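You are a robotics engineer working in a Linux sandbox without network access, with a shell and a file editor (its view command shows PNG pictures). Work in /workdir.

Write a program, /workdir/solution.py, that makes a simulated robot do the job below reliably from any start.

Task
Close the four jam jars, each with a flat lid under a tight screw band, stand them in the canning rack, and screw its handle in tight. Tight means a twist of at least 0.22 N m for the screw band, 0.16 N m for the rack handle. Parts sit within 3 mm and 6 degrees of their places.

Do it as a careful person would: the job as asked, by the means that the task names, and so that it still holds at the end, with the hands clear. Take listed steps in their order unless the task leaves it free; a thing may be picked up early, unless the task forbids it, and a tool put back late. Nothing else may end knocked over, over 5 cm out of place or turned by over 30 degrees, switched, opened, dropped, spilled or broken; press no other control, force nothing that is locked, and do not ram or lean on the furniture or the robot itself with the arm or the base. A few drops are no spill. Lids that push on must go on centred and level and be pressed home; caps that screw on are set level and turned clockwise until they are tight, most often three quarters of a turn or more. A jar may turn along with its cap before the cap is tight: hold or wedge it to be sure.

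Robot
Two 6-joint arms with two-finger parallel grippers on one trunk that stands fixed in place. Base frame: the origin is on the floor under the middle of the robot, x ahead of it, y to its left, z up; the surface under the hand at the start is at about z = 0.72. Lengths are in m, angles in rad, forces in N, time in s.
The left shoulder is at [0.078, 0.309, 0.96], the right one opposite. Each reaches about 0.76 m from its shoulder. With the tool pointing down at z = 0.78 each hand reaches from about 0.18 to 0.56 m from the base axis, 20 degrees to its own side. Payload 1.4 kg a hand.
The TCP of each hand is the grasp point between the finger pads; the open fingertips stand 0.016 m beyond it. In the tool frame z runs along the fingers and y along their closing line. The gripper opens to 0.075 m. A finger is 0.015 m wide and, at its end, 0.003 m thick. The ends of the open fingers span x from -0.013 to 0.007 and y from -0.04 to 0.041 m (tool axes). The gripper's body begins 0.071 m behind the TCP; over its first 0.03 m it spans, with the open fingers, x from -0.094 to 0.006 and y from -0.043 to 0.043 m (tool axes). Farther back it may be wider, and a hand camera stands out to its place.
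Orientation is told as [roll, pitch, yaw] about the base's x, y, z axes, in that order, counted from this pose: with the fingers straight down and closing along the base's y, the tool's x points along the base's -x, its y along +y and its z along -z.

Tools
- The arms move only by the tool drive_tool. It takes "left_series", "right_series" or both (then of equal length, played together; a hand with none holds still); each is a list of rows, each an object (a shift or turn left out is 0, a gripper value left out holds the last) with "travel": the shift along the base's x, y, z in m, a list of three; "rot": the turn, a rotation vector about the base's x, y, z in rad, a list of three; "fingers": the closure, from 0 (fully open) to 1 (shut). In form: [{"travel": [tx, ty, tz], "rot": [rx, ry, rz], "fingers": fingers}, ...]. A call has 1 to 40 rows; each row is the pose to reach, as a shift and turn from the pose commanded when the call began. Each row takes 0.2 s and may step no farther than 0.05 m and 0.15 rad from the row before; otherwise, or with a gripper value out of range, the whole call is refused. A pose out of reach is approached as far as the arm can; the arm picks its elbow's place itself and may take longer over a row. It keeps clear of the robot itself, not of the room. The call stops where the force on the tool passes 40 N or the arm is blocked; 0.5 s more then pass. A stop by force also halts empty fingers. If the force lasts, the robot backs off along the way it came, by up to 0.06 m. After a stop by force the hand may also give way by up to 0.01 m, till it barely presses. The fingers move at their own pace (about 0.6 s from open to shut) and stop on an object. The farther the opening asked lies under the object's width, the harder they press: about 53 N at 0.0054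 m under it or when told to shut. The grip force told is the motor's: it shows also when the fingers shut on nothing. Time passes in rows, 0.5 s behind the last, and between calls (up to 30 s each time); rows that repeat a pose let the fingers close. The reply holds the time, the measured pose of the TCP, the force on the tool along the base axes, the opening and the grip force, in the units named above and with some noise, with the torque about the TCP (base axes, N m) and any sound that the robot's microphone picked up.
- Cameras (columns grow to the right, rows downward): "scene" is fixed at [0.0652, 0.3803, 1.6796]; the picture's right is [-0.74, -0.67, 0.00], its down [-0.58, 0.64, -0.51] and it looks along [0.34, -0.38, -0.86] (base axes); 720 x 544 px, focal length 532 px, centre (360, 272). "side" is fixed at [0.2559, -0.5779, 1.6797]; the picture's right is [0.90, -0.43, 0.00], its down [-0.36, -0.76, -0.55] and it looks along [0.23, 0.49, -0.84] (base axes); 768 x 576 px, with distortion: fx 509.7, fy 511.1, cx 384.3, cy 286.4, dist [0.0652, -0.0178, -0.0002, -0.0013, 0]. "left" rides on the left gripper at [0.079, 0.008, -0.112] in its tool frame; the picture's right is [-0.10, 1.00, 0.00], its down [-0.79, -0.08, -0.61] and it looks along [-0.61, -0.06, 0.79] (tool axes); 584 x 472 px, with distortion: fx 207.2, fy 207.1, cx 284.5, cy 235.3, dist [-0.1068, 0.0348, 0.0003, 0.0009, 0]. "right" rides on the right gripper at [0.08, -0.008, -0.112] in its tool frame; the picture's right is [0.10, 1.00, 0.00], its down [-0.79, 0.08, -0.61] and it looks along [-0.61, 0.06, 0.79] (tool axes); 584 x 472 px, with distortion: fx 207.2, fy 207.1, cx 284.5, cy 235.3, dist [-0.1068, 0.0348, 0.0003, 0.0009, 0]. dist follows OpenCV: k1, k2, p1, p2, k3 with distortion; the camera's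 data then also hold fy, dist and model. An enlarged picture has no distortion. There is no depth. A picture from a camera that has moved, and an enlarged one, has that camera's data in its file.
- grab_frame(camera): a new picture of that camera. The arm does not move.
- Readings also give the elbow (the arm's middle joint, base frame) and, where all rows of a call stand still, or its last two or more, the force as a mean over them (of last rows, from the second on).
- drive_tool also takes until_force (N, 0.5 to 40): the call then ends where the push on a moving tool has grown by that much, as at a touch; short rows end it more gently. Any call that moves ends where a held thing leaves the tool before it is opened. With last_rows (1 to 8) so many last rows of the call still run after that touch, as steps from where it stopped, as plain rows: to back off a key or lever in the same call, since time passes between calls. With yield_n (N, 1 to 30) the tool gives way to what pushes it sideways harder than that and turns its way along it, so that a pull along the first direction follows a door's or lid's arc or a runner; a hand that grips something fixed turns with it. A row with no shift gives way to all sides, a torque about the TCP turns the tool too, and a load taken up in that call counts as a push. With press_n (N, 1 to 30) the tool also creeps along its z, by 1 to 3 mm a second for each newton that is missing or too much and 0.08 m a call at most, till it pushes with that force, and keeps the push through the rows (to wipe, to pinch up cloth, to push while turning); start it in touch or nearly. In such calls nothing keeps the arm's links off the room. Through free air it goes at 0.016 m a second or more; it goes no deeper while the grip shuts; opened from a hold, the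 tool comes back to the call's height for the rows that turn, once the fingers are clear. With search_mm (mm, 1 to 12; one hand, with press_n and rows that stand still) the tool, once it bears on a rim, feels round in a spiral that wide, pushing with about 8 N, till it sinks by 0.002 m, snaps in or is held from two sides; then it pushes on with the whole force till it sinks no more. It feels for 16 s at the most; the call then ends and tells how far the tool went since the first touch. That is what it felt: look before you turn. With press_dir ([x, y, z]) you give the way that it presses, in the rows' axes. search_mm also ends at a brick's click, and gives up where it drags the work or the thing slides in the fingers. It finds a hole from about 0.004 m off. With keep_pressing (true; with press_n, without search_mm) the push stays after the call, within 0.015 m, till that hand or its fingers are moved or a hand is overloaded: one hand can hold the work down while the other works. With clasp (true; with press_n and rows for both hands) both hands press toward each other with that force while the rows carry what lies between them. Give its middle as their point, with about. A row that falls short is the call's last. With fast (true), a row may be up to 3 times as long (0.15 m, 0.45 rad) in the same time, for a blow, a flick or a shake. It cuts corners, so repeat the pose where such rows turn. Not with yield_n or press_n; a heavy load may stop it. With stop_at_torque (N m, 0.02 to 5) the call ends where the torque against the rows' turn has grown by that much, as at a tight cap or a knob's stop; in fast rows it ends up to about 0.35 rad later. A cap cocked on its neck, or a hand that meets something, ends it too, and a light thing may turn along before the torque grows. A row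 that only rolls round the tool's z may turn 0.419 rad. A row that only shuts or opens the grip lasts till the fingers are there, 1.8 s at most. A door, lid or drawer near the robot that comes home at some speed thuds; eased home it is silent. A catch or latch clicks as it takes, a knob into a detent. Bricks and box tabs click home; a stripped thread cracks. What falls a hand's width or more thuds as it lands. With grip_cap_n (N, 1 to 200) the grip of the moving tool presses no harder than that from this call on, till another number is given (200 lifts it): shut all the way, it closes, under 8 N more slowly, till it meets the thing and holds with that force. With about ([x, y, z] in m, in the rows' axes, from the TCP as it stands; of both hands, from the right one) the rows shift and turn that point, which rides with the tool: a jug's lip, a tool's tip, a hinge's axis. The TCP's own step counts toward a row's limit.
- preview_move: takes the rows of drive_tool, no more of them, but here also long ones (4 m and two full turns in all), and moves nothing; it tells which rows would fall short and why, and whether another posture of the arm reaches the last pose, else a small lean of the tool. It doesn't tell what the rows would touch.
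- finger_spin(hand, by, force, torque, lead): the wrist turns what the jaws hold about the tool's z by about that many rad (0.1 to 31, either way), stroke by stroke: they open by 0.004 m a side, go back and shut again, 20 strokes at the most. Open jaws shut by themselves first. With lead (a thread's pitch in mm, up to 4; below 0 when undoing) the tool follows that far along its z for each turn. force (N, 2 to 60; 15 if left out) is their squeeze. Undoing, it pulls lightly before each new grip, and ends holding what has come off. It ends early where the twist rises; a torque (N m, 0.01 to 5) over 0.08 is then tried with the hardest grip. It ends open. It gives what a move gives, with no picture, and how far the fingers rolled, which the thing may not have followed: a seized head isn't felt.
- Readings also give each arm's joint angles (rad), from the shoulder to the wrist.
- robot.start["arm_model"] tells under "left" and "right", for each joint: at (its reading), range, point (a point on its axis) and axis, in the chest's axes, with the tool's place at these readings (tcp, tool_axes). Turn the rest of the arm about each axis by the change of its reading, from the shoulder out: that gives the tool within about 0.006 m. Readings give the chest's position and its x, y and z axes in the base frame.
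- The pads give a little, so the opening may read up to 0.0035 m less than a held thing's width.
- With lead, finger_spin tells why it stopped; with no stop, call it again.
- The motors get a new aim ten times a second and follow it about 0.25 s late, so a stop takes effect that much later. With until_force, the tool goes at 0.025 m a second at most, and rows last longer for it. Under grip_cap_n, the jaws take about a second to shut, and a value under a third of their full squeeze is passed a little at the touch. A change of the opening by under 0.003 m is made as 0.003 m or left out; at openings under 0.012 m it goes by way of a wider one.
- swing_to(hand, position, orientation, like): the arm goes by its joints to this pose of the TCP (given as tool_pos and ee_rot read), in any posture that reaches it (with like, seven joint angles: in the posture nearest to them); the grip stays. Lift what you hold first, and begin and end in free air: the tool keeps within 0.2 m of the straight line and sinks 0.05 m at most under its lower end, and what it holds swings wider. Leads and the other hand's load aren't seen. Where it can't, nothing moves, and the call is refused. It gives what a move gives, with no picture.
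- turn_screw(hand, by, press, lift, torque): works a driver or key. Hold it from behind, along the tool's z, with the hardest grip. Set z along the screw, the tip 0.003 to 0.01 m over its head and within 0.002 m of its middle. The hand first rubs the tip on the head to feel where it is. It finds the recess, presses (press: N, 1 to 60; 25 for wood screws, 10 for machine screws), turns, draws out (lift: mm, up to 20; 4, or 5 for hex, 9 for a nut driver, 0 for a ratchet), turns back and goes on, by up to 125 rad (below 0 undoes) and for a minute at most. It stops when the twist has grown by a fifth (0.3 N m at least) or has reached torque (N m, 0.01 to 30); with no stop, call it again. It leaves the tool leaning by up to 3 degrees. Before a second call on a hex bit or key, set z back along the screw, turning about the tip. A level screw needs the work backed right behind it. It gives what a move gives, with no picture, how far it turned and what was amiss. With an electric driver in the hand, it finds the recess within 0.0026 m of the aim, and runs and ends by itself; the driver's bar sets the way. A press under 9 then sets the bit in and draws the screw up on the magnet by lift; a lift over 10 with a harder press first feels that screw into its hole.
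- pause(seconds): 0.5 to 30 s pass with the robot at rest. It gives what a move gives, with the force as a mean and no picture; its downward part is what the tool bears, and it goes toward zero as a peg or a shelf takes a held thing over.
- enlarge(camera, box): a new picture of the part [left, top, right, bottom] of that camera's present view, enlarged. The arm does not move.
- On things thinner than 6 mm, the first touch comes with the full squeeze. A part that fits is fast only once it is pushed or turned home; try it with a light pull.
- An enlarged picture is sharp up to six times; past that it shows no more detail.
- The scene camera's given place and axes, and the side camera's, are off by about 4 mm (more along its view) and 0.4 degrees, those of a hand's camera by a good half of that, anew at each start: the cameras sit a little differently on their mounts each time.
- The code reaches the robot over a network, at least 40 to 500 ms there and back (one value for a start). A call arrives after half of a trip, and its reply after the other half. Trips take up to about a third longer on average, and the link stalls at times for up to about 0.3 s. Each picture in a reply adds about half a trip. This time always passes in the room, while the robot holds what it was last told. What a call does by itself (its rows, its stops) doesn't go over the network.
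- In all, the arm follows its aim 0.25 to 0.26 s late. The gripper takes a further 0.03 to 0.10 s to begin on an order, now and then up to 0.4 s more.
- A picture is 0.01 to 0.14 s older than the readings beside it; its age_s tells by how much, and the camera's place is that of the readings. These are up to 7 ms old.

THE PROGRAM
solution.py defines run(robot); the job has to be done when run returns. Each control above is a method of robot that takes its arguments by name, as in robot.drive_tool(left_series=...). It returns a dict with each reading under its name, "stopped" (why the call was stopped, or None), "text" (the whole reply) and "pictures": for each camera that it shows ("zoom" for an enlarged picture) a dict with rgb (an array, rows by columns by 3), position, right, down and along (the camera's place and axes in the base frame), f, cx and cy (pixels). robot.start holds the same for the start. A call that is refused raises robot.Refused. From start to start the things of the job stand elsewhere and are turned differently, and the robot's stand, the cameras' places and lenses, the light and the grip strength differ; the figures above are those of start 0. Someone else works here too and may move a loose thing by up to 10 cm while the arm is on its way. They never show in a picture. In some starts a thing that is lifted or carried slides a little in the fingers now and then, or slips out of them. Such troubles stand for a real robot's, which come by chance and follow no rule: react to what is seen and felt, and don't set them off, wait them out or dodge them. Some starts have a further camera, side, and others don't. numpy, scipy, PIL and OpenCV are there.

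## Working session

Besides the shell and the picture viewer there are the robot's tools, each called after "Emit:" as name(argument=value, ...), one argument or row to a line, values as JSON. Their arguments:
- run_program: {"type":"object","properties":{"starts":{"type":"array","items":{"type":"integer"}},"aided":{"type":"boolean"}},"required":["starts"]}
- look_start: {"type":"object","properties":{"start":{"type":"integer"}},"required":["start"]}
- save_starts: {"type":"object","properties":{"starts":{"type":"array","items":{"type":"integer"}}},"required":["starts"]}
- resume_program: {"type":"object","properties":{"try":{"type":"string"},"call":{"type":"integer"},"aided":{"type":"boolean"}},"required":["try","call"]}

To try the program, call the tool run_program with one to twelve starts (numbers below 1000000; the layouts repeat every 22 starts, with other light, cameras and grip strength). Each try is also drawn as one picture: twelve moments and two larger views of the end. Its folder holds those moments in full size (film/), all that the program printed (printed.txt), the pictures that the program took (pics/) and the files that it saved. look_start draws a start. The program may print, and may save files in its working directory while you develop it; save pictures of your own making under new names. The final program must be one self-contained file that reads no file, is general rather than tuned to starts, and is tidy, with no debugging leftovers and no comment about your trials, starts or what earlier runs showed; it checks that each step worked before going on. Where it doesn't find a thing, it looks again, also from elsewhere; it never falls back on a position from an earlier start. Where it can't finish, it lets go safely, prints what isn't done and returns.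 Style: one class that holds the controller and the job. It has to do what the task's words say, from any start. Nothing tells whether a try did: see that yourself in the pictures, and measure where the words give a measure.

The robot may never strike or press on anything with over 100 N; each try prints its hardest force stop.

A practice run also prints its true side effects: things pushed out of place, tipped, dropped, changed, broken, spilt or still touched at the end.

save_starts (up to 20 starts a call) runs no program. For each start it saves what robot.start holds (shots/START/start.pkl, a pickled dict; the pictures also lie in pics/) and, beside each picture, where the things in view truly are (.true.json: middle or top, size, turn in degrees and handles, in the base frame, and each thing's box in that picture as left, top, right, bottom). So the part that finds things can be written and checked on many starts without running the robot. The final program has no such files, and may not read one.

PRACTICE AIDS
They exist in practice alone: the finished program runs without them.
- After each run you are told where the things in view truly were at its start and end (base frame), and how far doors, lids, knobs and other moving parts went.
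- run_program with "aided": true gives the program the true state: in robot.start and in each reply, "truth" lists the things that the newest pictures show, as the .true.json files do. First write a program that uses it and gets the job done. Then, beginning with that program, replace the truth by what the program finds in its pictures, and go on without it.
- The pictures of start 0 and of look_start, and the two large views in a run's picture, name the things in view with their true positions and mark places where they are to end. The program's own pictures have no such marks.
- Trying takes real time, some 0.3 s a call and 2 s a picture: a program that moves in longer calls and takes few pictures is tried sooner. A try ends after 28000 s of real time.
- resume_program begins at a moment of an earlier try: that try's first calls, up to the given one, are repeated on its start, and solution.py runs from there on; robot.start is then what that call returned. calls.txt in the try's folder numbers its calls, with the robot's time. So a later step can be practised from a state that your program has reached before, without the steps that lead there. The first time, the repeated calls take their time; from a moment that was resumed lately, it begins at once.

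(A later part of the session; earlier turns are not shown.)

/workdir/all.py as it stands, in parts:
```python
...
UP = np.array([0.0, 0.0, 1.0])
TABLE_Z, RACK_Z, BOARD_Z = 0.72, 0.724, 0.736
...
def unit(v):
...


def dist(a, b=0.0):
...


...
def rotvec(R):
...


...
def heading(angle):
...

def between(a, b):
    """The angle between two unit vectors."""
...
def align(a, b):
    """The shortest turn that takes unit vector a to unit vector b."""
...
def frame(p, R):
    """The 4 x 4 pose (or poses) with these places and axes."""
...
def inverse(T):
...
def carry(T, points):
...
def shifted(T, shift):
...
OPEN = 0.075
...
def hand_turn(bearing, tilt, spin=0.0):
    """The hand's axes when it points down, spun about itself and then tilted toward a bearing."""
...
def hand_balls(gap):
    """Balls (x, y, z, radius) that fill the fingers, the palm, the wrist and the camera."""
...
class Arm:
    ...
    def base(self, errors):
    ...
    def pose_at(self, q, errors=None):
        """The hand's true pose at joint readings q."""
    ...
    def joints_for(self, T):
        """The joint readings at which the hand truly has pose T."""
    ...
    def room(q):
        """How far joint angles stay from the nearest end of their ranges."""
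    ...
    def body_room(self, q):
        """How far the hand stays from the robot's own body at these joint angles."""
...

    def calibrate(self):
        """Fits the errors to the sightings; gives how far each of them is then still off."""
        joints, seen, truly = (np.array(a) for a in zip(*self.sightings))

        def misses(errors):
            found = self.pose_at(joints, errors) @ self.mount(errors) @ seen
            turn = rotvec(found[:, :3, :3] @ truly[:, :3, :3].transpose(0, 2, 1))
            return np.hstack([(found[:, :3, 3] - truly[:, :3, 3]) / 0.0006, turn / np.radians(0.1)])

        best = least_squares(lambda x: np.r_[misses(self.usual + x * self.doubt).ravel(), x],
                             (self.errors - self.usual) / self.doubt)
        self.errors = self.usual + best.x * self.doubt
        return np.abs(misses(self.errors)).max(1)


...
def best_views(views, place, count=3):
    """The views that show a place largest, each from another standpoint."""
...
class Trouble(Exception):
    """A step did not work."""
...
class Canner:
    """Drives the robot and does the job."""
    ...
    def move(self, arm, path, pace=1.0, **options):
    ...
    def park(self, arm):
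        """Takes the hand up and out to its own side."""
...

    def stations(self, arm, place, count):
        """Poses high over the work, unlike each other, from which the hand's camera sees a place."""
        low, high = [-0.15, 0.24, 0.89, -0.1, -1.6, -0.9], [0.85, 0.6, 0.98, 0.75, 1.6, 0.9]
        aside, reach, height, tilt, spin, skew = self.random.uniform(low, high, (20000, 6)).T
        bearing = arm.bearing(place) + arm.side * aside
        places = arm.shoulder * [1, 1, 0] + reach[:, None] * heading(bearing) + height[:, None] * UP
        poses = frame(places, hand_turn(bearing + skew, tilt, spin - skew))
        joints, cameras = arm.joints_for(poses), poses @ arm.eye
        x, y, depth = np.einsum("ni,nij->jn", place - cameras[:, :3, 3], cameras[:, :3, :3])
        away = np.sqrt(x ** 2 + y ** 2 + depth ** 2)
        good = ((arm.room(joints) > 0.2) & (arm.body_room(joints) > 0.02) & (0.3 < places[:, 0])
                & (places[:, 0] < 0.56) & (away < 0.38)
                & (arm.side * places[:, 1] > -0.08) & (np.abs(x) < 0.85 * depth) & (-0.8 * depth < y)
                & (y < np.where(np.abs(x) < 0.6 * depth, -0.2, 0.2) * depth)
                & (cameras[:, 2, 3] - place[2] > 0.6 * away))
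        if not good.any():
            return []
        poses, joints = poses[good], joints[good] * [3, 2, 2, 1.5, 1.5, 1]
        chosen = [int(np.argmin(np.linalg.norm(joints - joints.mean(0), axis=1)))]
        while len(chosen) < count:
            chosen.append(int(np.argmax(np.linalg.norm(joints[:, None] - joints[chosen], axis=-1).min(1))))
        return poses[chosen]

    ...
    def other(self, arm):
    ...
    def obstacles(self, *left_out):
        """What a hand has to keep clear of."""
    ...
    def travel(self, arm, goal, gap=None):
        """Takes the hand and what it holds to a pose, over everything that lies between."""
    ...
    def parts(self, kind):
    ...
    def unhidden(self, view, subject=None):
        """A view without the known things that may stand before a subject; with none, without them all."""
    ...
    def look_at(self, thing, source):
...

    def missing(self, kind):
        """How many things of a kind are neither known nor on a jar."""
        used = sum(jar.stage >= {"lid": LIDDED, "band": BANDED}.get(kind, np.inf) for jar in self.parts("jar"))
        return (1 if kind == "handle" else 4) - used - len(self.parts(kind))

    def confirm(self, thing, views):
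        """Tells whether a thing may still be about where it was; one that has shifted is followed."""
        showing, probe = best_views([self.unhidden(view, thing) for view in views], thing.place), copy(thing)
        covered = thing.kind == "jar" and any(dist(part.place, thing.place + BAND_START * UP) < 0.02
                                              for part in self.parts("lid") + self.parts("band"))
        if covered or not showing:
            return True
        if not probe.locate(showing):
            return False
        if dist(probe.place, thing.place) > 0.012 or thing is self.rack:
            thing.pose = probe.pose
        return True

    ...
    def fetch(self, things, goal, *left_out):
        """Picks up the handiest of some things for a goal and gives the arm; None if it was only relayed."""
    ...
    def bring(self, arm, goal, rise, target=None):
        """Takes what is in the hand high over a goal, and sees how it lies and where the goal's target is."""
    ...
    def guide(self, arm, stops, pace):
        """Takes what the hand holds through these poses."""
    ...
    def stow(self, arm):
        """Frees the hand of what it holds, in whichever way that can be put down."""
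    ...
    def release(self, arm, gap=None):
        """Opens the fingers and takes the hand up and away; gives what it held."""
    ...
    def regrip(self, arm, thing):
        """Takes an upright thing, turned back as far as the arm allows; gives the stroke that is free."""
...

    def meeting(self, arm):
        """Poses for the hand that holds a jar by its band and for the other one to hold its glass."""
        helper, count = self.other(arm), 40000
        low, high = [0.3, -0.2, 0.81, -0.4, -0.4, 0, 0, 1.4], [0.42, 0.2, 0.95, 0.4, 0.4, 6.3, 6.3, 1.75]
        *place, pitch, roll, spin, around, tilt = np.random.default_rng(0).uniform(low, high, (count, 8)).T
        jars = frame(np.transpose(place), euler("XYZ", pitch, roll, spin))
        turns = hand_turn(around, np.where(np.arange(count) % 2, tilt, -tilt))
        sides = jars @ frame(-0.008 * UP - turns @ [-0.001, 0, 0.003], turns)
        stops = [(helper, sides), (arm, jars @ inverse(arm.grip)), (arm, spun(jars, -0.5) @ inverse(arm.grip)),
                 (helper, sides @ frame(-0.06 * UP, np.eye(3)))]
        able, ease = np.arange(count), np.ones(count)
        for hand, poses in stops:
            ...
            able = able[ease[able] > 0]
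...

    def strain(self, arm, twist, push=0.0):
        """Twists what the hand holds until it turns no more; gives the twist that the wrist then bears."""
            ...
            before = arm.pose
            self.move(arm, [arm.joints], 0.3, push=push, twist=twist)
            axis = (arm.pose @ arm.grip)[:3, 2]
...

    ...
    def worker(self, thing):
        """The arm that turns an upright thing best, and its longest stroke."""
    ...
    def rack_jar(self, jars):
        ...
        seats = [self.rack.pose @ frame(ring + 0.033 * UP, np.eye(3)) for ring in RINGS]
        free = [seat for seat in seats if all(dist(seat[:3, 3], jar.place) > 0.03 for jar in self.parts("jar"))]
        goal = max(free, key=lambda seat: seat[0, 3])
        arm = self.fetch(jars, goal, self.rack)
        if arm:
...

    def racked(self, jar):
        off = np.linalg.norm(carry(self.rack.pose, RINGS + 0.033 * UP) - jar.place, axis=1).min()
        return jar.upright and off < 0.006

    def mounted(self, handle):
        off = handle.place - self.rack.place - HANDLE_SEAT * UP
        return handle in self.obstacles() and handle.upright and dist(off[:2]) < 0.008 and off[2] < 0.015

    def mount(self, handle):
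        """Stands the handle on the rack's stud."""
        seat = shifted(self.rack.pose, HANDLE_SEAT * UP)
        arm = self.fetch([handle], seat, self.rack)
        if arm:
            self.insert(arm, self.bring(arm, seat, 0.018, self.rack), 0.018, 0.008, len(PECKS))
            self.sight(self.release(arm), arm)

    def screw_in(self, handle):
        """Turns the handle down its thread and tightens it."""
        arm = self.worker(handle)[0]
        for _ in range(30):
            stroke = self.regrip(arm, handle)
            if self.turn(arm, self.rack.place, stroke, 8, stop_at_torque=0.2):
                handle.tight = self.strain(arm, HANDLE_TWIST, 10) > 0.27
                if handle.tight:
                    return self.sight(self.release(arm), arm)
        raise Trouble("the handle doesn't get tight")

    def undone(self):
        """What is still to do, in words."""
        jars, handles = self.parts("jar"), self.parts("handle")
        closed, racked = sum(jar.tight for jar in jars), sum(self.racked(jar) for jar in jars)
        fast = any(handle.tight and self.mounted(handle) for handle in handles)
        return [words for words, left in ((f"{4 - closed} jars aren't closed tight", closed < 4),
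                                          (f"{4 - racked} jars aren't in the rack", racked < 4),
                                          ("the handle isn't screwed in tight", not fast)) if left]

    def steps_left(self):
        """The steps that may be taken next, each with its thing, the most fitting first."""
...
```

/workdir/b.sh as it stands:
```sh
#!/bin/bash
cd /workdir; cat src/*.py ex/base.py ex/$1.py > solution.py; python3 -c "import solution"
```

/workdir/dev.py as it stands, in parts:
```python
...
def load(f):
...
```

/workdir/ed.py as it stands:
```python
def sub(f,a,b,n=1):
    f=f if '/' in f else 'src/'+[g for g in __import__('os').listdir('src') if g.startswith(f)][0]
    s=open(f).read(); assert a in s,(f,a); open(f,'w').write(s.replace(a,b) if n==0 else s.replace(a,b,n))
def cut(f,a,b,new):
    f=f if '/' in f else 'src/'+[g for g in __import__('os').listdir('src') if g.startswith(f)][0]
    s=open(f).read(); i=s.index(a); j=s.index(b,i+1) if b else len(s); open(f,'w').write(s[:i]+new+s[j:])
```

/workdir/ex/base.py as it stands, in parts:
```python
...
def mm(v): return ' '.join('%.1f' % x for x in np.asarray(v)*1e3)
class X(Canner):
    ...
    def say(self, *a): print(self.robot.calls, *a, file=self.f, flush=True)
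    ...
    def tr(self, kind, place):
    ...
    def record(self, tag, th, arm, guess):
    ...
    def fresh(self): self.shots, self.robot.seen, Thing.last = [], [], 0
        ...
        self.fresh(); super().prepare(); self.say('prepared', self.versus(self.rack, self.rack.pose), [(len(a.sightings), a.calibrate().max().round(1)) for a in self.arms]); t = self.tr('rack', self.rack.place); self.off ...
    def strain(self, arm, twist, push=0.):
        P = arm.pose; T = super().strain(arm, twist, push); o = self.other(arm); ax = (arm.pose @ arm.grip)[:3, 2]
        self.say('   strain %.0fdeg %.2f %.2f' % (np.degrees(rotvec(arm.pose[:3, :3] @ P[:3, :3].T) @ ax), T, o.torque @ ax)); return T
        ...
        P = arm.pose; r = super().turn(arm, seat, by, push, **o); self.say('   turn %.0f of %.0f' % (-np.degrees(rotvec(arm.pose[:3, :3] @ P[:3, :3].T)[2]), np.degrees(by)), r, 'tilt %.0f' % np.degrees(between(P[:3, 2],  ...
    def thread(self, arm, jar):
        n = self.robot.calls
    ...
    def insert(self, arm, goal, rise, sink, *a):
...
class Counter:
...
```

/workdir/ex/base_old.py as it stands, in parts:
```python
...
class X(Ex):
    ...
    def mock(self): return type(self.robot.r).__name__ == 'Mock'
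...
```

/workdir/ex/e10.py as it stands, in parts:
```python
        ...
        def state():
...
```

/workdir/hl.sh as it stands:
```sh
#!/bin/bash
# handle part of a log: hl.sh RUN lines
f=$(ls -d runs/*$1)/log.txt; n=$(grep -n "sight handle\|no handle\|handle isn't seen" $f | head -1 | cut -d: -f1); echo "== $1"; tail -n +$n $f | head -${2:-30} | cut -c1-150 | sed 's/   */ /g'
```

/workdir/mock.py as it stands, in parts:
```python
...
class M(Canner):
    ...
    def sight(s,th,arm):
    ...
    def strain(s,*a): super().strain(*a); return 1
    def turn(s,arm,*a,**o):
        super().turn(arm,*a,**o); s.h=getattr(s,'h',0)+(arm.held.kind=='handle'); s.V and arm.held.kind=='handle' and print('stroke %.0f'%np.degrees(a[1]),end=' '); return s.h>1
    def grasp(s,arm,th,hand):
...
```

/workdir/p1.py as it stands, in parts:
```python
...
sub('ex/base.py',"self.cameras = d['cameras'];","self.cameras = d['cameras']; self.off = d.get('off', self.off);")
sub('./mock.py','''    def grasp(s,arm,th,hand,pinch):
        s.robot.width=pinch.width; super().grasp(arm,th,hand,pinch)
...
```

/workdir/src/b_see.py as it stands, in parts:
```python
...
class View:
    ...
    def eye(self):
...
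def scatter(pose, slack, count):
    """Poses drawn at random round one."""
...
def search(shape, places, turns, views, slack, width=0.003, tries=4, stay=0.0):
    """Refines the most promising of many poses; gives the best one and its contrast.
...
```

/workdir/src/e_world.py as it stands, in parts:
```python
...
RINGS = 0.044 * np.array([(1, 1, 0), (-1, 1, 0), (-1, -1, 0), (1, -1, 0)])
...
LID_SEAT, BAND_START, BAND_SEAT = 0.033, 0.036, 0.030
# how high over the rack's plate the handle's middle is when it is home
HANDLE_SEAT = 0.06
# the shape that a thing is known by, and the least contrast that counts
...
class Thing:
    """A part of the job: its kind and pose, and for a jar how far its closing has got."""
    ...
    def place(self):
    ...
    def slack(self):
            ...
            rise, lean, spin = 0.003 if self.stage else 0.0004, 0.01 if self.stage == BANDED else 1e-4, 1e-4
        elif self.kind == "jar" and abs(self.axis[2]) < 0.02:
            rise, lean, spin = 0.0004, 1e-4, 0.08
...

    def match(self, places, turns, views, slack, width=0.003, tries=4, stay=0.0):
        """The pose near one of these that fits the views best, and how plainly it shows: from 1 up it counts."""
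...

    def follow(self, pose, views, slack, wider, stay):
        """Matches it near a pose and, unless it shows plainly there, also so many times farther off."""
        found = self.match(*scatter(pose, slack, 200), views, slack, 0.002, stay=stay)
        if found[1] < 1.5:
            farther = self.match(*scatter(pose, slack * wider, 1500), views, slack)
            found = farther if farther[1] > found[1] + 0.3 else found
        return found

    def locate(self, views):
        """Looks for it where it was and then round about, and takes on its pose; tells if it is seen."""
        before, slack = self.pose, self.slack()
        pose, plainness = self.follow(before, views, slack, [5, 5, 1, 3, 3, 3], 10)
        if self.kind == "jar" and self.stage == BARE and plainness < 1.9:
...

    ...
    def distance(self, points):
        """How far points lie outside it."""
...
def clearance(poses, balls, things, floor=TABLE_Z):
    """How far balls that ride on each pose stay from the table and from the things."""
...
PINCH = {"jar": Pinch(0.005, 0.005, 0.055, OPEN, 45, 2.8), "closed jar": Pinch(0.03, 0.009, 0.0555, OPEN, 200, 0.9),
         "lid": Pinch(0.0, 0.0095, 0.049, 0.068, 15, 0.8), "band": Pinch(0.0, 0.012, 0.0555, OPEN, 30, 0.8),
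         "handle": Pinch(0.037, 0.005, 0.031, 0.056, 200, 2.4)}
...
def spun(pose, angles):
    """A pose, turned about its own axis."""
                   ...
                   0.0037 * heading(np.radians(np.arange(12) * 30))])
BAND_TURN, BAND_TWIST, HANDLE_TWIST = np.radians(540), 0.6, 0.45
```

```bash
cd /workdir; for r in 89 95 97 90 102; do ./hl.sh 028_start$r 19; done; python3 - <<'E'
import pickle,glob,collections,re
C=collections.Counter()
for r in glob.glob('runs/028_*'):
    for c,o,st,text,arms,n in pickle.load(open(r+'/state.pkl','rb'))['log']:
        for l in re.split(r'[\n;]',text):
            if re.search('sound|hear|crack|thud|click|microph',l): C[r[-3:]+':%d '%n+l[:80]]+=1
print(list(C)[:20])
E
```

```text
== 028_start89
644 !! no handle is within reach @mount/fetch
652 survey 3 views 1s missing [0, 0, 0, 0]
652 old handle [ 0.645 -0.447 0.752] err -11.5 4.9 3.5 tilt 92/84
652 step 1483.4 [3, 3, 3, 3]
652 !! no handle is within reach @mount/fetch
657 survey 3 views 1s missing [0, 0, 0, 0]
657 old handle [ 0.645 -0.447 0.752] err -11.5 4.9 3.5 tilt 92/84
657 step 1489.1 [3, 3, 3, 3]
659 sight handle 1.5 v1 moved 3.7 -5.9 1.0 err -7.8 -1.0 4.5 tilt 89/84
664 grasp right handle [ 0.648 -0.452 0.753] gap 32.1 lean 49 to axis 137
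667 grip handle 2.1 slid -0.6 0.1 3.8 1.1deg err -2.4 3.7 5.5 tilt 87/79
672 sight handle 2.3 v1 moved -1.9 -0.6 1.7 err -1.9 -0.6 2.2 tilt 85/84
672 step 1524.7 [3, 3, 3, 3]
675 sight handle 2.3 v1 moved 0.7 0.1 -0.4 err -1.2 -0.5 1.8 tilt 81/84
677 grasp left handle [0.333 0.141 0.735] gap 31.0 lean 13 to axis 68
680 grip handle 1.7 slid 0.0 0.2 1.9 0.3deg err -0.1 0.4 -1.4 tilt 2/5
683 sight rack 0.6 v2 moved 0.0 0.0 0.0 err 0.1 -0.8
683 !! the rack isn't where it should be @mount/bring/sight/sight
691 survey 3 views 1s missing [0, 0, 0, 0]
== 028_start95
662 sight handle 1.8 v1 moved -11.8 -0.5 0.8 err 2.2 -0.7 0.8 tilt 99/96
664 sight handle 2.6 v1 moved -1.4 0.8 -1.3 err 0.8 0.1 -0.6 tilt 95/96
674 grasp right handle [ 0.575 -0.492 0.739] gap 30.5 lean 20 to axis 75
677 grip handle 1.3 slid 1.0 -0.1 -1.0 0.8deg err 0.9 -0.2 -0.6 tilt 1/1
679 sight rack 0.0 v1 moved 0.0 0.0 0.0 err -0.7 -0.9
679 !! the right camera faces away @mount/bring/sight/sight/look_at/look/look
686 survey 3 views 1s missing [0, 0, 0, 0]
686 old handle [ 0.575 -0.492 0.739] err 0.3 -0.6 -0.3 tilt 88/88
686 step 1656.7 [3, 3, 3, 3]
689 grip handle 0.6 slid 0.0 0.0 0.0 0.0deg err -0.3 -0.2 -1.2 tilt 4/4
691 sight rack 0.0 v1 moved 0.0 0.0 0.0 err -0.7 -0.9
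691 !! the right camera faces away @mount/bring/sight/sight/look_at/look/look
698 survey 3 views 1s missing [0, 0, 0, 0]
698 old handle [ 0.575 -0.492 0.739] err -0.3 -1.4 0.0 tilt 88/89
698 step 1687.4 [3, 3, 3, 3]
701 grip handle 0.6 slid 0.0 0.0 0.0 0.0deg err -0.6 -0.6 -1.3 tilt 2/2
703 sight rack 0.0 v1 moved 0.0 0.0 0.0 err -0.7 -0.9
703 !! the right camera faces away @mount/bring/sight/sight/look_at/look/look
710 survey 3 views 1s missing [0, 0, 0, 0]
== 028_start97
649 sight handle 2.4 v1 moved 2.7 -1.1 -3.0 err 0.3 -2.0 -4.0 tilt 75/73
658 grasp right handle [ 0.54 -0.493 0.739] gap 31.3 lean 6 to axis 75
661 grip handle 1.5 slid -3.1 -1.5 -2.7 1.0deg err 1.4 -0.9 -1.5 tilt 2/4
664 sight rack 0.8 v2 moved 0.0 0.0 0.0 err 0.9 -0.6
664 !! the rack isn't where it should be @mount/bring/sight/sight
670 survey 3 views 0s missing [0, 0, 0, 0]
670 old handle [ 0.54 -0.493 0.739] err -2.9 -0.3 2.4 tilt 73/70
670 step 1772.6 [3, 3, 3, 3]
672 grip handle 2.2 slid 2.4 1.8 1.4 0.8deg err 0.7 -1.4 -0.6 tilt 1/3
675 sight rack 1.0 v2 moved 0.0 0.0 0.0 err 0.9 -0.6
675 !! the rack isn't where it should be @mount/bring/sight/sight
681 survey 3 views 1s missing [0, 0, 0, 0]
681 old handle [ 0.54 -0.493 0.739] err -3.1 1.7 0.4 tilt 73/70
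681 step 1801.8 [3, 3, 3, 3]
683 grip handle 2.2 slid 0.2 -0.2 -0.2 0.2deg err -0.4 -0.6 -0.8 tilt 1/2
686 sight rack 0.8 v2 moved 0.0 0.0 0.0 err 0.9 -0.6
686 !! the rack isn't where it should be @mount/bring/sight/sight
692 survey 3 views 1s missing [0, 0, 0, 0]
692 old handle [ 0.54 -0.493 0.739] err -2.9 2.0 0.6 tilt 73/71
== 028_start90
771 sight handle 2.7 v1 moved -2.5 1.5 0.5 err -1.1 -0.0 -1.2 tilt 69/73
775 grasp right handle [ 0.706 -0.469 0.742] gap 30.7 lean 39 to axis -30
778 grip handle 1.8 slid 1.6 0.5 -0.6 0.8deg err 3.1 -2.3 3.7 tilt 1/5
779 sight rack 2.1 v1 moved -0.5 0.1 0.3 err -0.3 -0.4
800 insert 16.7 17.2 17.3 17.2 15.9 16.0 19.7 17.0 17.1 16.9 17.0 18.1 20.0 17.7 18.8 15.3 16.8 17.2 17.1 17.4 3.3
805 sight handle 0.9 v2 moved 0.0 0.0 0.0 err 57.8 10.4 50.1 tilt 1/84 | rack 61.0 11.0 -1.0
805 !! the handle isn't where it should be @mount/sight/sight
828 survey 9 views 8s missing [0, 0, 0, 0]
828 new handle [ 0.44 -0.086 0.735] err 0.7 -5.8 -3.0 tilt 82/84 | rack 61.0 11.0 -1.0
828 step 1954.2 [3, 3, 3, 3]
830 sight handle 1.6 v1 moved -0.3 -1.1 1.0 err 0.4 -6.8 -1.9 tilt 81/84 | rack 61.0 11.0 -1.0
832 grasp right handle [ 0.44 -0.087 0.736] gap 33.3 lean 44 to axis -37
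835 grip handle 2.0 slid -7.9 -1.1 4.3 2.0deg err 5.0 6.4 -9.9 tilt 3/11
836 sight rack 2.1 v1 moved -0.4 -0.4 -0.3 err -0.6 -0.8
840 insert 16.7 17.2 17.2 4.2
843 sight handle 1.4 v1 moved 11.9 18.1 -1.5 err 12.3 13.9 15.2 tilt 1/35 | rack 2.0 -2.0 -35.0
843 step 1992.8 [3, 3, 3, 3]
847 sight handle 1.0 v2 moved 0.0 0.0 0.0 err 12.3 13.9 15.2 tilt 1/35 | rack 2.0 -2.0 -35.0
847 !! the handle isn't where it should be @mount/fetch/take/sight/sight
== 028_start102
725 sight handle 1.9 v1 moved -0.3 -0.1 0.5 err 2.8 0.2 -0.3 tilt 101/100
727 grasp right handle [ 0.555 -0.515 0.744] gap 31.3 lean 19 to axis 120
730 grip handle 2.1 slid 1.8 3.1 -1.4 1.8deg err -3.8 -0.5 0.3 tilt 86/84
735 sight handle 2.5 v1 moved 1.1 0.4 0.9 err -2.6 -0.5 1.4 tilt 86/84
735 step 1782.2 [3, 3, 3, 3]
739 sight handle 2.2 v1 moved -0.4 -0.0 0.0 err -3.0 -0.5 1.5 tilt 83/84
741 grasp left handle [0.309 0.14 0.734] gap 31.0 lean 23 to axis 60
744 grip handle 1.9 slid -7.0 0.4 10.3 17.7deg err -0.9 -11.1 0.3 tilt 17/2
747 sight rack 1.2 v2 moved -0.5 -0.3 -1.0 err -0.7 0.7
753 insert 17.0 17.8 17.5 19.3 17.0 4.3
758 sight handle 0.9 v2 moved 0.0 0.0 0.0 err -3.8 48.8 48.3 tilt 1/89 | rack -3.0 46.0 -3.0
758 !! the handle isn't where it should be @mount/sight/sight
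770 survey 5 views 3s missing [0, 0, 0, 0]
770 new handle [0.511 0.357 0.743] err 57.9 542.6 3.4 tilt 78/89 | rack -3.0 46.0 -3.0
770 step 1869.5 [3, 3, 3, 3]
775 sight handle 0.2 v2 moved 0.0 0.0 0.0 err 57.9 542.6 3.4 tilt 78/89 | rack -3.0 46.0 -3.0
775 !! the handle isn't where it should be @mount/fetch/take/sight/sight
811 survey 13 views 11s missing [0, 0, 0, 1]
811 step 1979.2 [3, 3, 3, 3]
[]
```

```bash
cd /workdir; python3 sh.py 028_start101 780 028_start88 637 028_start90 778 835 028_start102 744 028_start89 680 028_start95 677 028_start97 661
```

```text
(no output)
```

View /workdir/v/a.png

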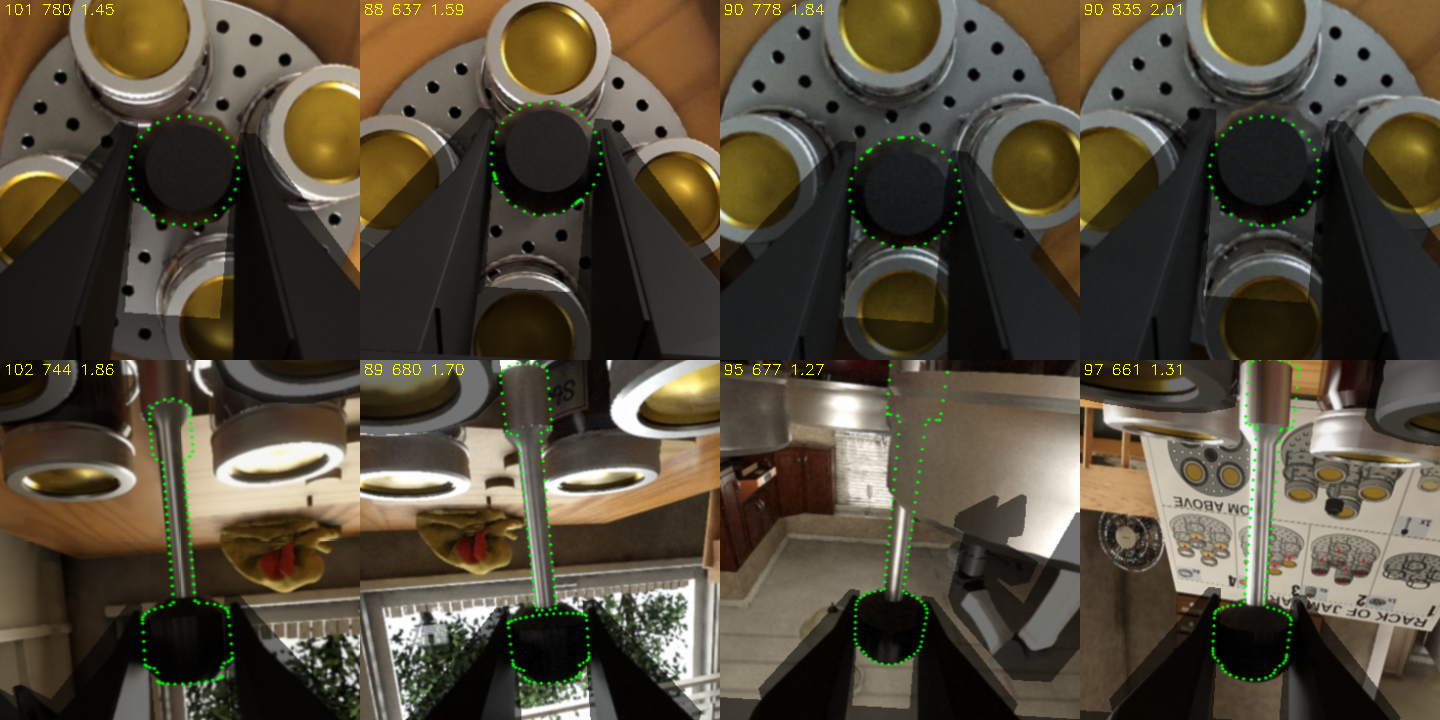

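```bash
cd /workdir; cat ex/e18.py | cut -c1-260; ls runs/023_start54 | head -20; cat runs/023_start54/log.txt | head -20 | cut -c1-160
```

```text
def run(robot):
    c = X(robot); c.restore('/workdir/runs/021_start54/ck_racked.pkl')
    try:
        c.survey(); h, = c.parts('handle')
        for _ in range(3):
            if not c.mounted(h): c.next_step()
        c.checkpoint('mounted'); c.next_step()
    except Trouble as e: print('TROUBLE', e)
    finally: c.save()
calls.txt
ck_0844.pkl
data.pkl
film
film.png
log.txt
pics
printed.txt
solution.py
state.pkl
844 survey 6 views 2s missing [0, 0, 0, 0]
844 step 0 [3, 3, 3, 3]
846    sight handle  2.5 v1 moved 0.1 -1.7 -2.1  err 0.1 -1.7 -2.1 tilt 71/73
851    grasp right handle [ 0.518 -0.499  0.741] gap 30.6 lean 34 to axis -38
853    grip handle  1.2 slid 0.0 0.0 0.0 0.0deg err 0.1 1.4 -3.2 tilt 1/3
854    sight rack  2.0 v1 moved -0.1 0.8 -0.1  err -0.1 0.8
859    insert 4.2
864    sight handle  0.9 v3 moved 0.0 0.0 0.0  err -0.9 2.6 1.1 | rack 0.0 0.0 -50.0
864 !! the handle isn't where it should be @mount/sight/sight
```

```bash
cd /workdir; cat > p2.py <<'E'
from ed import *
cut('e_world','    def follow','    def locate','''    def follow(self, pose, views, slack, wider, stay):
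        """Matches it near a pose and, unless it shows plainly there, also so many times farther off."""
        lever, best = PINCH["handle"].height * (self.kind == "handle"), None
        for spread, count, width in ((slack, 200, 0.002), (slack * wider, 1500, 0.003)):
            places, turns = scatter(shifted(pose, lever * pose[:3, 2]), spread, count)
            found = self.match(places - lever * turns[:, :, 2], turns, views, slack, width, stay=0 if best else stay)
            best = found if not best or found[1] > best[1] + 0.3 else best
            if best[1] > 1.5:
                break
        return best

''')
sub('e_world','''        elif self.kind == "jar" and abs''','''        elif self.kind == "handle" and self.upright:
            rise, lean, spin = 0.0004, 0.01, 1e-4
        elif self.kind == "jar" and abs''')
sub('e_world','''# how high over the rack's plate the handle's middle is when it is home
HANDLE_SEAT = 0.06''','''# how high over the rack's plate the handle's middle is when it rests on its thread, and when it is home
HANDLE_START, HANDLE_SEAT = 0.063, 0.059''')
sub('e_world','BAND_TURN, BAND_TWIST, HANDLE_TWIST = np.radians(540), 0.6, 0.45','BAND_TURN, BAND_TWIST, HANDLE_PITCH = np.radians(540), 0.6, 0.001')
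cut('g_cal','    def stations','    def calibrate','''    def outlooks(self, arm, place):
        """Many poses high over the work from which the hand's camera sees a place."""
        low, high = [-0.15, 0.24, 0.89, -0.1, -1.6, -0.9], [0.85, 0.6, 0.98, 0.75, 1.6, 0.9]
        aside, reach, height, tilt, spin, skew = self.random.uniform(low, high, (20000, 6)).T
        bearing = arm.bearing(place) + arm.side * aside
        places = arm.shoulder * [1, 1, 0] + reach[:, None] * heading(bearing) + height[:, None] * UP
        poses = frame(places, hand_turn(bearing + skew, tilt, spin - skew))
        joints, cameras = arm.joints_for(poses), poses @ arm.eye
        x, y, depth = np.einsum("ni,nij->jn", place - cameras[:, :3, 3], cameras[:, :3, :3])
        away = np.sqrt(x ** 2 + y ** 2 + depth ** 2)
        return poses[(arm.room(joints) > 0.2) & (arm.body_room(joints) > 0.02) & (0.3 < places[:, 0])
                     & (places[:, 0] < 0.56) & (away < 0.38) & (arm.side * places[:, 1] > -0.08)
                     & (np.abs(x) < 0.85 * depth) & (-0.8 * depth < y)
                     & (y < np.where(np.abs(x) < 0.6 * depth, -0.2, 0.2) * depth)
                     & (cameras[:, 2, 3] - place[2] > 0.6 * away)]

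    def stations(self, arm, place, count):
        """Outlooks on a place that are unlike each other."""
        poses = self.outlooks(arm, place)
        if not len(poses):
            return []
        joints = arm.joints_for(poses) * [3, 2, 2, 1.5, 1.5, 1]
        chosen = [int(np.argmin(np.linalg.norm(joints - joints.mean(0), axis=1)))]
        while len(chosen) < count:
            chosen.append(int(np.argmax(np.linalg.norm(joints[:, None] - joints[chosen], axis=-1).min(1))))
        return poses[chosen]

''')
sub('h_see','''    def missing(''','''    def gauge(self, arm):
        """Measures from several sides how the thing in the hand stands to the rack under it."""
        helper, thing, views = self.other(arm), arm.held, []
        foot = carry(arm.pose @ arm.grip, thing.foot)
        poses = self.outlooks(helper, (foot + self.rack.place) / 2)
        poses = poses[clearance(poses, hand_balls(OPEN), [arm]) > 0.03]
        sights = (poses @ helper.eye)[:, :3, 3] - foot
        free = arm.distance(foot + np.linspace(0.1, 1, 19)[:, None, None] * sights).min(0, initial=0.02) > 0.015
        poses, sights = poses[free][:400], unit(sights[free][:400])
        spread = np.abs(np.cross(sights[:, None], sights)[..., 2])
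        pair = poses[list(np.unravel_index(np.argmax(spread), spread.shape))] if len(poses) else []
        for source, station in [(None, None), (arm, None), *((helper, pose) for pose in pair)]:
            if station is not None:
                self.travel(helper, station)
            with suppress(Trouble):
                rack = copy(self.rack)
                if rack.locate([self.look_at(self.rack, source)]):
                    views.append(self.look_at(thing, source))
                    views[-1].pose = self.rack.pose @ inverse(rack.pose) @ views[-1].pose
        self.park(helper)
        if len(views) < 2:
            raise Trouble("the rack isn't where it was")
        slack = np.array([0.005, 0.005, 0.005, 0.08, 0.08, 1e-4])
        pose, plainness = thing.follow(arm.pose @ arm.grip, views, slack, [2, 2, 2, 3, 3, 1], 0)
        if plainness < 1:
            raise Trouble(f"the {thing.kind} isn't seen in the hand")
        grip = inverse(arm.pose) @ pose
        arm.grip = frame(grip[:3, 3], align(arm.grip[:3, 2], grip[:3, 2]) @ arm.grip[:3, :3])

    def missing(''')
sub('h_see','''        showing, probe = best_views([self.unhidden(view, thing) for view in views], thing.place), copy(thing)
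''','''        views, probe = [self.unhidden(view, thing) for view in views], copy(thing)
        showing = views[1:2] if thing is self.rack else best_views(views, thing.place)
''')
cut('i_pick','    def turn(','    def meeting','''    def turn(self, arm, seat, by, push, step=np.pi):
        """Turns what the hand holds clockwise about an upright axis, in steps; tells if the hand is held back.

        The wrist is a spring: where it lags behind its aim by LAG, it twists with a quarter of a newton metre.
        """
        self.move(arm, [arm.joints], 0.5, push=push)
        start = arm.pose @ arm.grip
        start = frame(np.r_[seat[:2], start[2, 3]], align(start[:3, 2], UP) @ start[:3, :3])
        path = arm.joints_for(spun(start, np.linspace(0, -by, 2 + int(by / 0.1))) @ inverse(arm.grip))
        path = path[np.cumprod((arm.room(path) > 0.05) & (arm.body_room(path) > -0.005)) > 0]
        for piece in np.array_split(path, max(1, round(len(path) * 0.1 / step))) if len(path) else []:
            self.move(arm, piece, 0.8, push=push)
            if self.lag(arm, piece[-1]) > LAG:
                return True
        return False

    @staticmethod
    def lag(arm, joints):
        return rotvec(arm.pose[:3, :3] @ arm.pose_at(joints)[:3, :3].T)[2]

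''')
sub('e_world','HANDLE_PITCH = np.radians(540), 0.6, 0.001','HANDLE_PITCH, LAG = np.radians(540), 0.6, 0.001, 0.04')
cut('j_job','    def racked','    def undone','''    def racked(self, jar):
        off = carry(self.rack.pose, RINGS + 0.033 * UP) - jar.place
        return jar.upright and np.linalg.norm(off / [0.02, 0.02, 0.008], axis=1).min() < 1

    def mounted(self, handle):
        off = handle.place - self.rack.place - HANDLE_SEAT * UP
        centred_on_rack = dist(off / [0.012, 0.012, 0.012]) < 1 or handle.screwed > 2 * np.pi
        return handle in self.obstacles() and handle.upright and centred_on_rack

    def mount(self, handle):
        """Stands the handle on the rack's stud."""
        seat = shifted(self.rack.pose, HANDLE_START * UP)
        arm = self.fetch([handle], seat, self.rack)
        if arm:
            self.stow(self.other(arm))
            seat = self.bring(arm, seat, 0.04)
            self.gauge(arm)
            self.insert(arm, seat, 0.015, 0.008)
            self.guide(arm, [shifted(arm.pose @ arm.grip, (seat - arm.pose @ arm.grip)[2, 3] * UP)], 0.1)
            self.release(arm).pose = seat
            self.sight(handle, arm)

    def screw_in(self, handle):
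        """Turns the handle down its thread, and on until it resists two short turns in a row."""
        arm = self.worker(handle)[0]
        for _ in range(24):
            stroke = self.regrip(arm, handle)
            stuck = self.turn(arm, handle.place, stroke, 12, 0.35)
            handle.tight = stuck and all(self.turn(arm, handle.place, 0.09, 12) for _ in range(2))
            handle.screwed += stroke
            height = max(HANDLE_START - HANDLE_PITCH * handle.screwed / (2 * np.pi), HANDLE_SEAT)
            self.release(arm).pose = frame(np.r_[handle.place[:2], RACK_Z + height], np.eye(3))
            if handle.tight:
                return self.sight(handle, arm)
        raise Trouble("the handle doesn't get tight")

''')
sub('j_job','''        goal = max(free, key=lambda seat: seat[0, 3])
''','''        goal = max(free or seats, key=lambda seat: seat[0, 3])
''')
sub('j_job','all(dist(seat[:3, 3], jar.place) > 0.03 for jar in self.parts("jar"))]','''all(dist(seat[:3, 3], jar.place) > 0.03 for jar in standing)]''')
sub('j_job','''        free = [seat for seat in seats''','''        standing = [jar for jar in self.parts("jar") if jar not in jars]
        free = [seat for seat in seats''')
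sub('j_job','max(free or seats,','max(free,')
sub('i_pick','def strain(self, arm, twist, push=0.0):','def strain(self, arm, twist):'); sub('i_pick','0.3, push=push, twist=twist)','0.3, twist=twist)')
sub('ex/base.py','twist, push=0.):','twist):'); sub('ex/base.py','strain(arm, twist, push)','strain(arm, twist)')
cut('ex/base.py','    def turn(','    def thread','''    def lag(self, arm, q):
        r = Canner.lag(arm, q); self.lags.append('%.1f' % np.degrees(r)); return r
    def turn(self, arm, seat, by, *a):
        P = arm.pose; self.lags = []; r = super().turn(arm, seat, by, *a); self.say('   turn %.0f' % np.degrees(by), r, 'tilt %.0f' % np.degrees(between(P[:3, 2], -UP)), ' '.join(self.lags), 'T %.2f' % arm.torque[2]); return r
    def gauge(self, arm):
        self.fresh(); g = arm.grip; th = arm.held
        try: super().gauge(arm)
        finally:
            self.record('gauge', th, arm, arm.pose @ g); H, R, P = self.tr('handle', arm.place), self.tr('rack', arm.place), arm.pose @ arm.grip
            self.say('   gauge v%d' % len(self.shots), 'foot moved', mm(carry(P, th.foot)-carry(arm.pose @ g, th.foot)), 'tilt %.1f/%s' % (np.degrees(between(P[:3, 2], UP)), H and H['tilt']), 'relerr', H and R and mm(P[:3, 3]-self.rack.place*[1, 1, 0]-H['centre']+np.multiply(R['centre'], [1, 1, 0])))
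''')
sub('./mock.py','''    def turn(s,arm,*a,**o):''','''    def gauge(s,arm):
        L=Thing.locate; F=Thing.follow; Thing.locate=lambda *a: True; Thing.follow=lambda t,p,*a:(p,2); s.look_at=lambda *a: type('V',(),dict(pose=np.eye(4)))(); t=s.travel; s.eyes=[]
        s.travel=lambda a,p,*k:(s.eyes.append((p@a.eye)[:3,3]-carry(arm.pose@arm.grip,arm.held.foot)),t(a,p,*k))
        super().gauge(arm); s.travel=t; Thing.locate=L; Thing.follow=F
        print(arm.name,'gauge',[(round(np.degrees(np.arctan2(e[1],e[0]))),round(np.degrees(np.arcsin(unit(e)[2]))),round(dist(e),2)) for e in s.eyes[:-1]],end=' ')
    def turn(s,arm,*a,**o):''')
sub('./mock.py',"s.V and arm.held.kind=='handle' and print('stroke %.0f'%np.degrees(a[1]),end=' ')","arm.held.kind=='handle' and s.h==1 and print('stroke %.0f'%np.degrees(a[1]),end=' ')")
E
python3 p2.py; ./b.sh go; export OMP_NUM_THREADS=1; (timeout 550 python3 mock.py 0 1 2 3 4 5 6 7 8 9 10 > m1.txt 2>&1 & timeout 550 python3 mock.py 11 12 13 14 15 16 17 18 19 20 21 > m2.txt 2>&1; wait; cat m1.txt m2.txt | uniq -c)
```

```text
      1 right gauge [(90, 34, 0.34), (173, 33, 0.32)] stroke 188 == mock 0 [] calls 432 clock 1213 cpu 7
      1 right gauge [(83, 35, 0.35), (99, 33, 0.33)] stroke 188 == mock 1 [] calls 417 clock 1157 cpu 6
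      1 right gauge [(169, 31, 0.28), (86, 31, 0.28)] stroke 188 == mock 2 [] calls 425 clock 1183 cpu 6
      1 right gauge [(88, 32, 0.27), (173, 33, 0.3)] stroke 188 == mock 3 [] calls 425 clock 1176 cpu 6
      1 left gauge [(-70, 32, 0.31), (-148, 34, 0.31)] stroke 188 == mock 4 [] calls 458 clock 1295 cpu 12
      1 right gauge [(108, 32, 0.26), (179, 32, 0.3)] stroke 112 OUT OF REACH [0.64 1.34 0.35 1.21 2.3  1.14]
      1 OUT OF REACH [0.64 1.36 0.29 1.24 2.3  1.14]
      1 OUT OF REACH [0.64 1.38 0.24 1.28 2.3  1.14]
      1 OUT OF REACH [0.64 1.37 0.24 1.28 2.3  1.14]
      3 OUT OF REACH [0.64 1.37 0.24 1.29 2.3  1.14]
      4 OUT OF REACH [0.64 1.37 0.24 1.28 2.3  1.14]
      1 OUT OF REACH [0.64 1.35 0.24 1.28 2.29 1.14]
      1 OUT OF REACH [0.64 1.31 0.31 1.25 2.29 1.14]
      1 OUT OF REACH [0.64 1.28 0.38 1.22 2.29 1.14]
      1 == mock 5 [] calls 421 clock 1185 cpu 8
      1 right gauge [(146, 32, 0.34), (74, 34, 0.34)] stroke 188 == mock 6 [] calls 424 clock 1187 cpu 6
      1 right gauge [(75, 35, 0.27), (153, 33, 0.31)] stroke 188 == mock 7 [] calls 426 clock 1176 cpu 6
      1 right gauge [(84, 41, 0.35), (107, 35, 0.35)] stroke 188 == mock 8 [] calls 423 clock 1173 cpu 6
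      1 right gauge [(93, 32, 0.33), (166, 33, 0.31)] stroke 188 == mock 9 [] calls 421 clock 1151 cpu 6
      1 right gauge [(76, 32, 0.3), (148, 31, 0.27)] stroke 188 == mock 10 [] calls 422 clock 1178 cpu 6
      1 right gauge [(99, 38, 0.32), (88, 34, 0.34)] stroke 172 == mock 11 [] calls 423 clock 1177 cpu 6
      1 right gauge [(142, 32, 0.34), (106, 36, 0.35)] stroke 112 == mock 12 [] calls 420 clock 1187 cpu 6
      1 right gauge [(105, 33, 0.35), (68, 42, 0.32)] stroke 188 == mock 13 [] calls 424 clock 1188 cpu 7
      1 right gauge [(146, 34, 0.3), (69, 33, 0.34)] stroke 188 == mock 14 [] calls 445 clock 1249 cpu 10
      1 right gauge [(173, 31, 0.28), (92, 31, 0.28)] stroke 127 OUT OF REACH [0.61 1.33 0.39 1.38 2.21 1.41]
      1 OUT OF REACH [0.61 1.34 0.35 1.41 2.21 1.41]
      1 OUT OF REACH [0.61 1.36 0.3  1.44 2.21 1.41]
      1 OUT OF REACH [0.61 1.37 0.25 1.47 2.21 1.41]
      1 OUT OF REACH [0.61 1.36 0.25 1.48 2.21 1.41]
      1 OUT OF REACH [0.61 1.33 0.25 1.49 2.21 1.41]
      2 OUT OF REACH [0.61 1.32 0.25 1.5  2.21 1.41]
      2 OUT OF REACH [0.61 1.31 0.25 1.51 2.21 1.41]
      4 OUT OF REACH [0.61 1.31 0.25 1.5  2.21 1.41]
      1 OUT OF REACH [0.61 1.3  0.28 1.48 2.21 1.42]
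      1 OUT OF REACH [0.61 1.27 0.34 1.46 2.21 1.42]
      1 OUT OF REACH [0.61 1.24 0.39 1.43 2.21 1.42]
      1 == mock 15 [] calls 426 clock 1195 cpu 6
      1 right gauge [(87, 36, 0.35), (97, 34, 0.34)] stroke 142 OUT OF REACH [0.67 1.28 0.38 1.49 2.09 1.49]
      1 OUT OF REACH [0.67 1.3  0.33 1.53 2.09 1.49]
      1 OUT OF REACH [0.67 1.32 0.27 1.56 2.09 1.49]
      4 OUT OF REACH [0.67 1.33 0.24 1.58 2.09 1.49]
      4 OUT OF REACH [0.67 1.33 0.24 1.57 2.08 1.49]
      1 OUT OF REACH [0.67 1.29 0.27 1.56 2.08 1.5 ]
      1 OUT OF REACH [0.67 1.26 0.33 1.53 2.08 1.5 ]
      1 OUT OF REACH [0.67 1.23 0.38 1.51 2.08 1.5 ]
      1 == mock 16 [] calls 433 clock 1211 cpu 8
      1 left gauge [(-107, 35, 0.33), (174, 33, 0.35)] stroke 120 OUT OF REACH [0.59 1.33 0.39 1.25 2.33 1.25]
      1 OUT OF REACH [0.59 1.35 0.34 1.28 2.33 1.25]
      1 OUT OF REACH [0.59 1.37 0.29 1.31 2.33 1.25]
      1 OUT OF REACH [0.59 1.38 0.24 1.34 2.33 1.25]
      1 OUT OF REACH [0.59 1.36 0.24 1.35 2.33 1.25]
      1 OUT OF REACH [0.59 1.35 0.24 1.35 2.33 1.25]
      3 OUT OF REACH [0.59 1.34 0.24 1.36 2.33 1.25]
      4 OUT OF REACH [0.59 1.34 0.24 1.35 2.32 1.25]
      1 OUT OF REACH [0.59 1.32 0.29 1.33 2.32 1.25]
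      1 OUT OF REACH [0.59 1.29 0.34 1.3  2.32 1.25]
      1 OUT OF REACH [0.6  1.26 0.39 1.28 2.32 1.25]
      1 == mock 17 [] calls 450 clock 1293 cpu 10
      1 right gauge [(82, 36, 0.36), (137, 33, 0.33)] stroke 188 == mock 18 [] calls 426 clock 1188 cpu 6
      1 right gauge [(165, 31, 0.32), (77, 35, 0.3)] stroke 158 OUT OF REACH [0.53 1.25 0.42 1.54 1.96 1.63]
      1 OUT OF REACH [0.53 1.27 0.37 1.57 1.96 1.63]
      1 OUT OF REACH [0.53 1.29 0.32 1.6  1.96 1.63]
      1 OUT OF REACH [0.53 1.31 0.27 1.63 1.96 1.63]
      1 OUT OF REACH [0.53 1.32 0.26 1.64 1.96 1.63]
      3 OUT OF REACH [0.53 1.32 0.24 1.65 1.96 1.63]
      4 OUT OF REACH [0.53 1.32 0.24 1.64 1.95 1.64]
      1 OUT OF REACH [0.54 1.28 0.27 1.63 1.95 1.64]
      1 OUT OF REACH [0.54 1.25 0.33 1.6  1.95 1.64]
      1 OUT OF REACH [0.54 1.22 0.38 1.58 1.95 1.64]
      1 OUT OF REACH [0.54 1.19 0.43 1.56 1.95 1.64]
      1 == mock 19 [] calls 411 clock 1124 cpu 5
      1 right gauge [(83, 35, 0.33), (156, 34, 0.34)] stroke 188 == mock 20 [] calls 421 clock 1163 cpu 6
      1 right gauge [(76, 35, 0.28), (154, 31, 0.28)] stroke 188 == mock 21 [] calls 435 clock 1198 cpu 8
```

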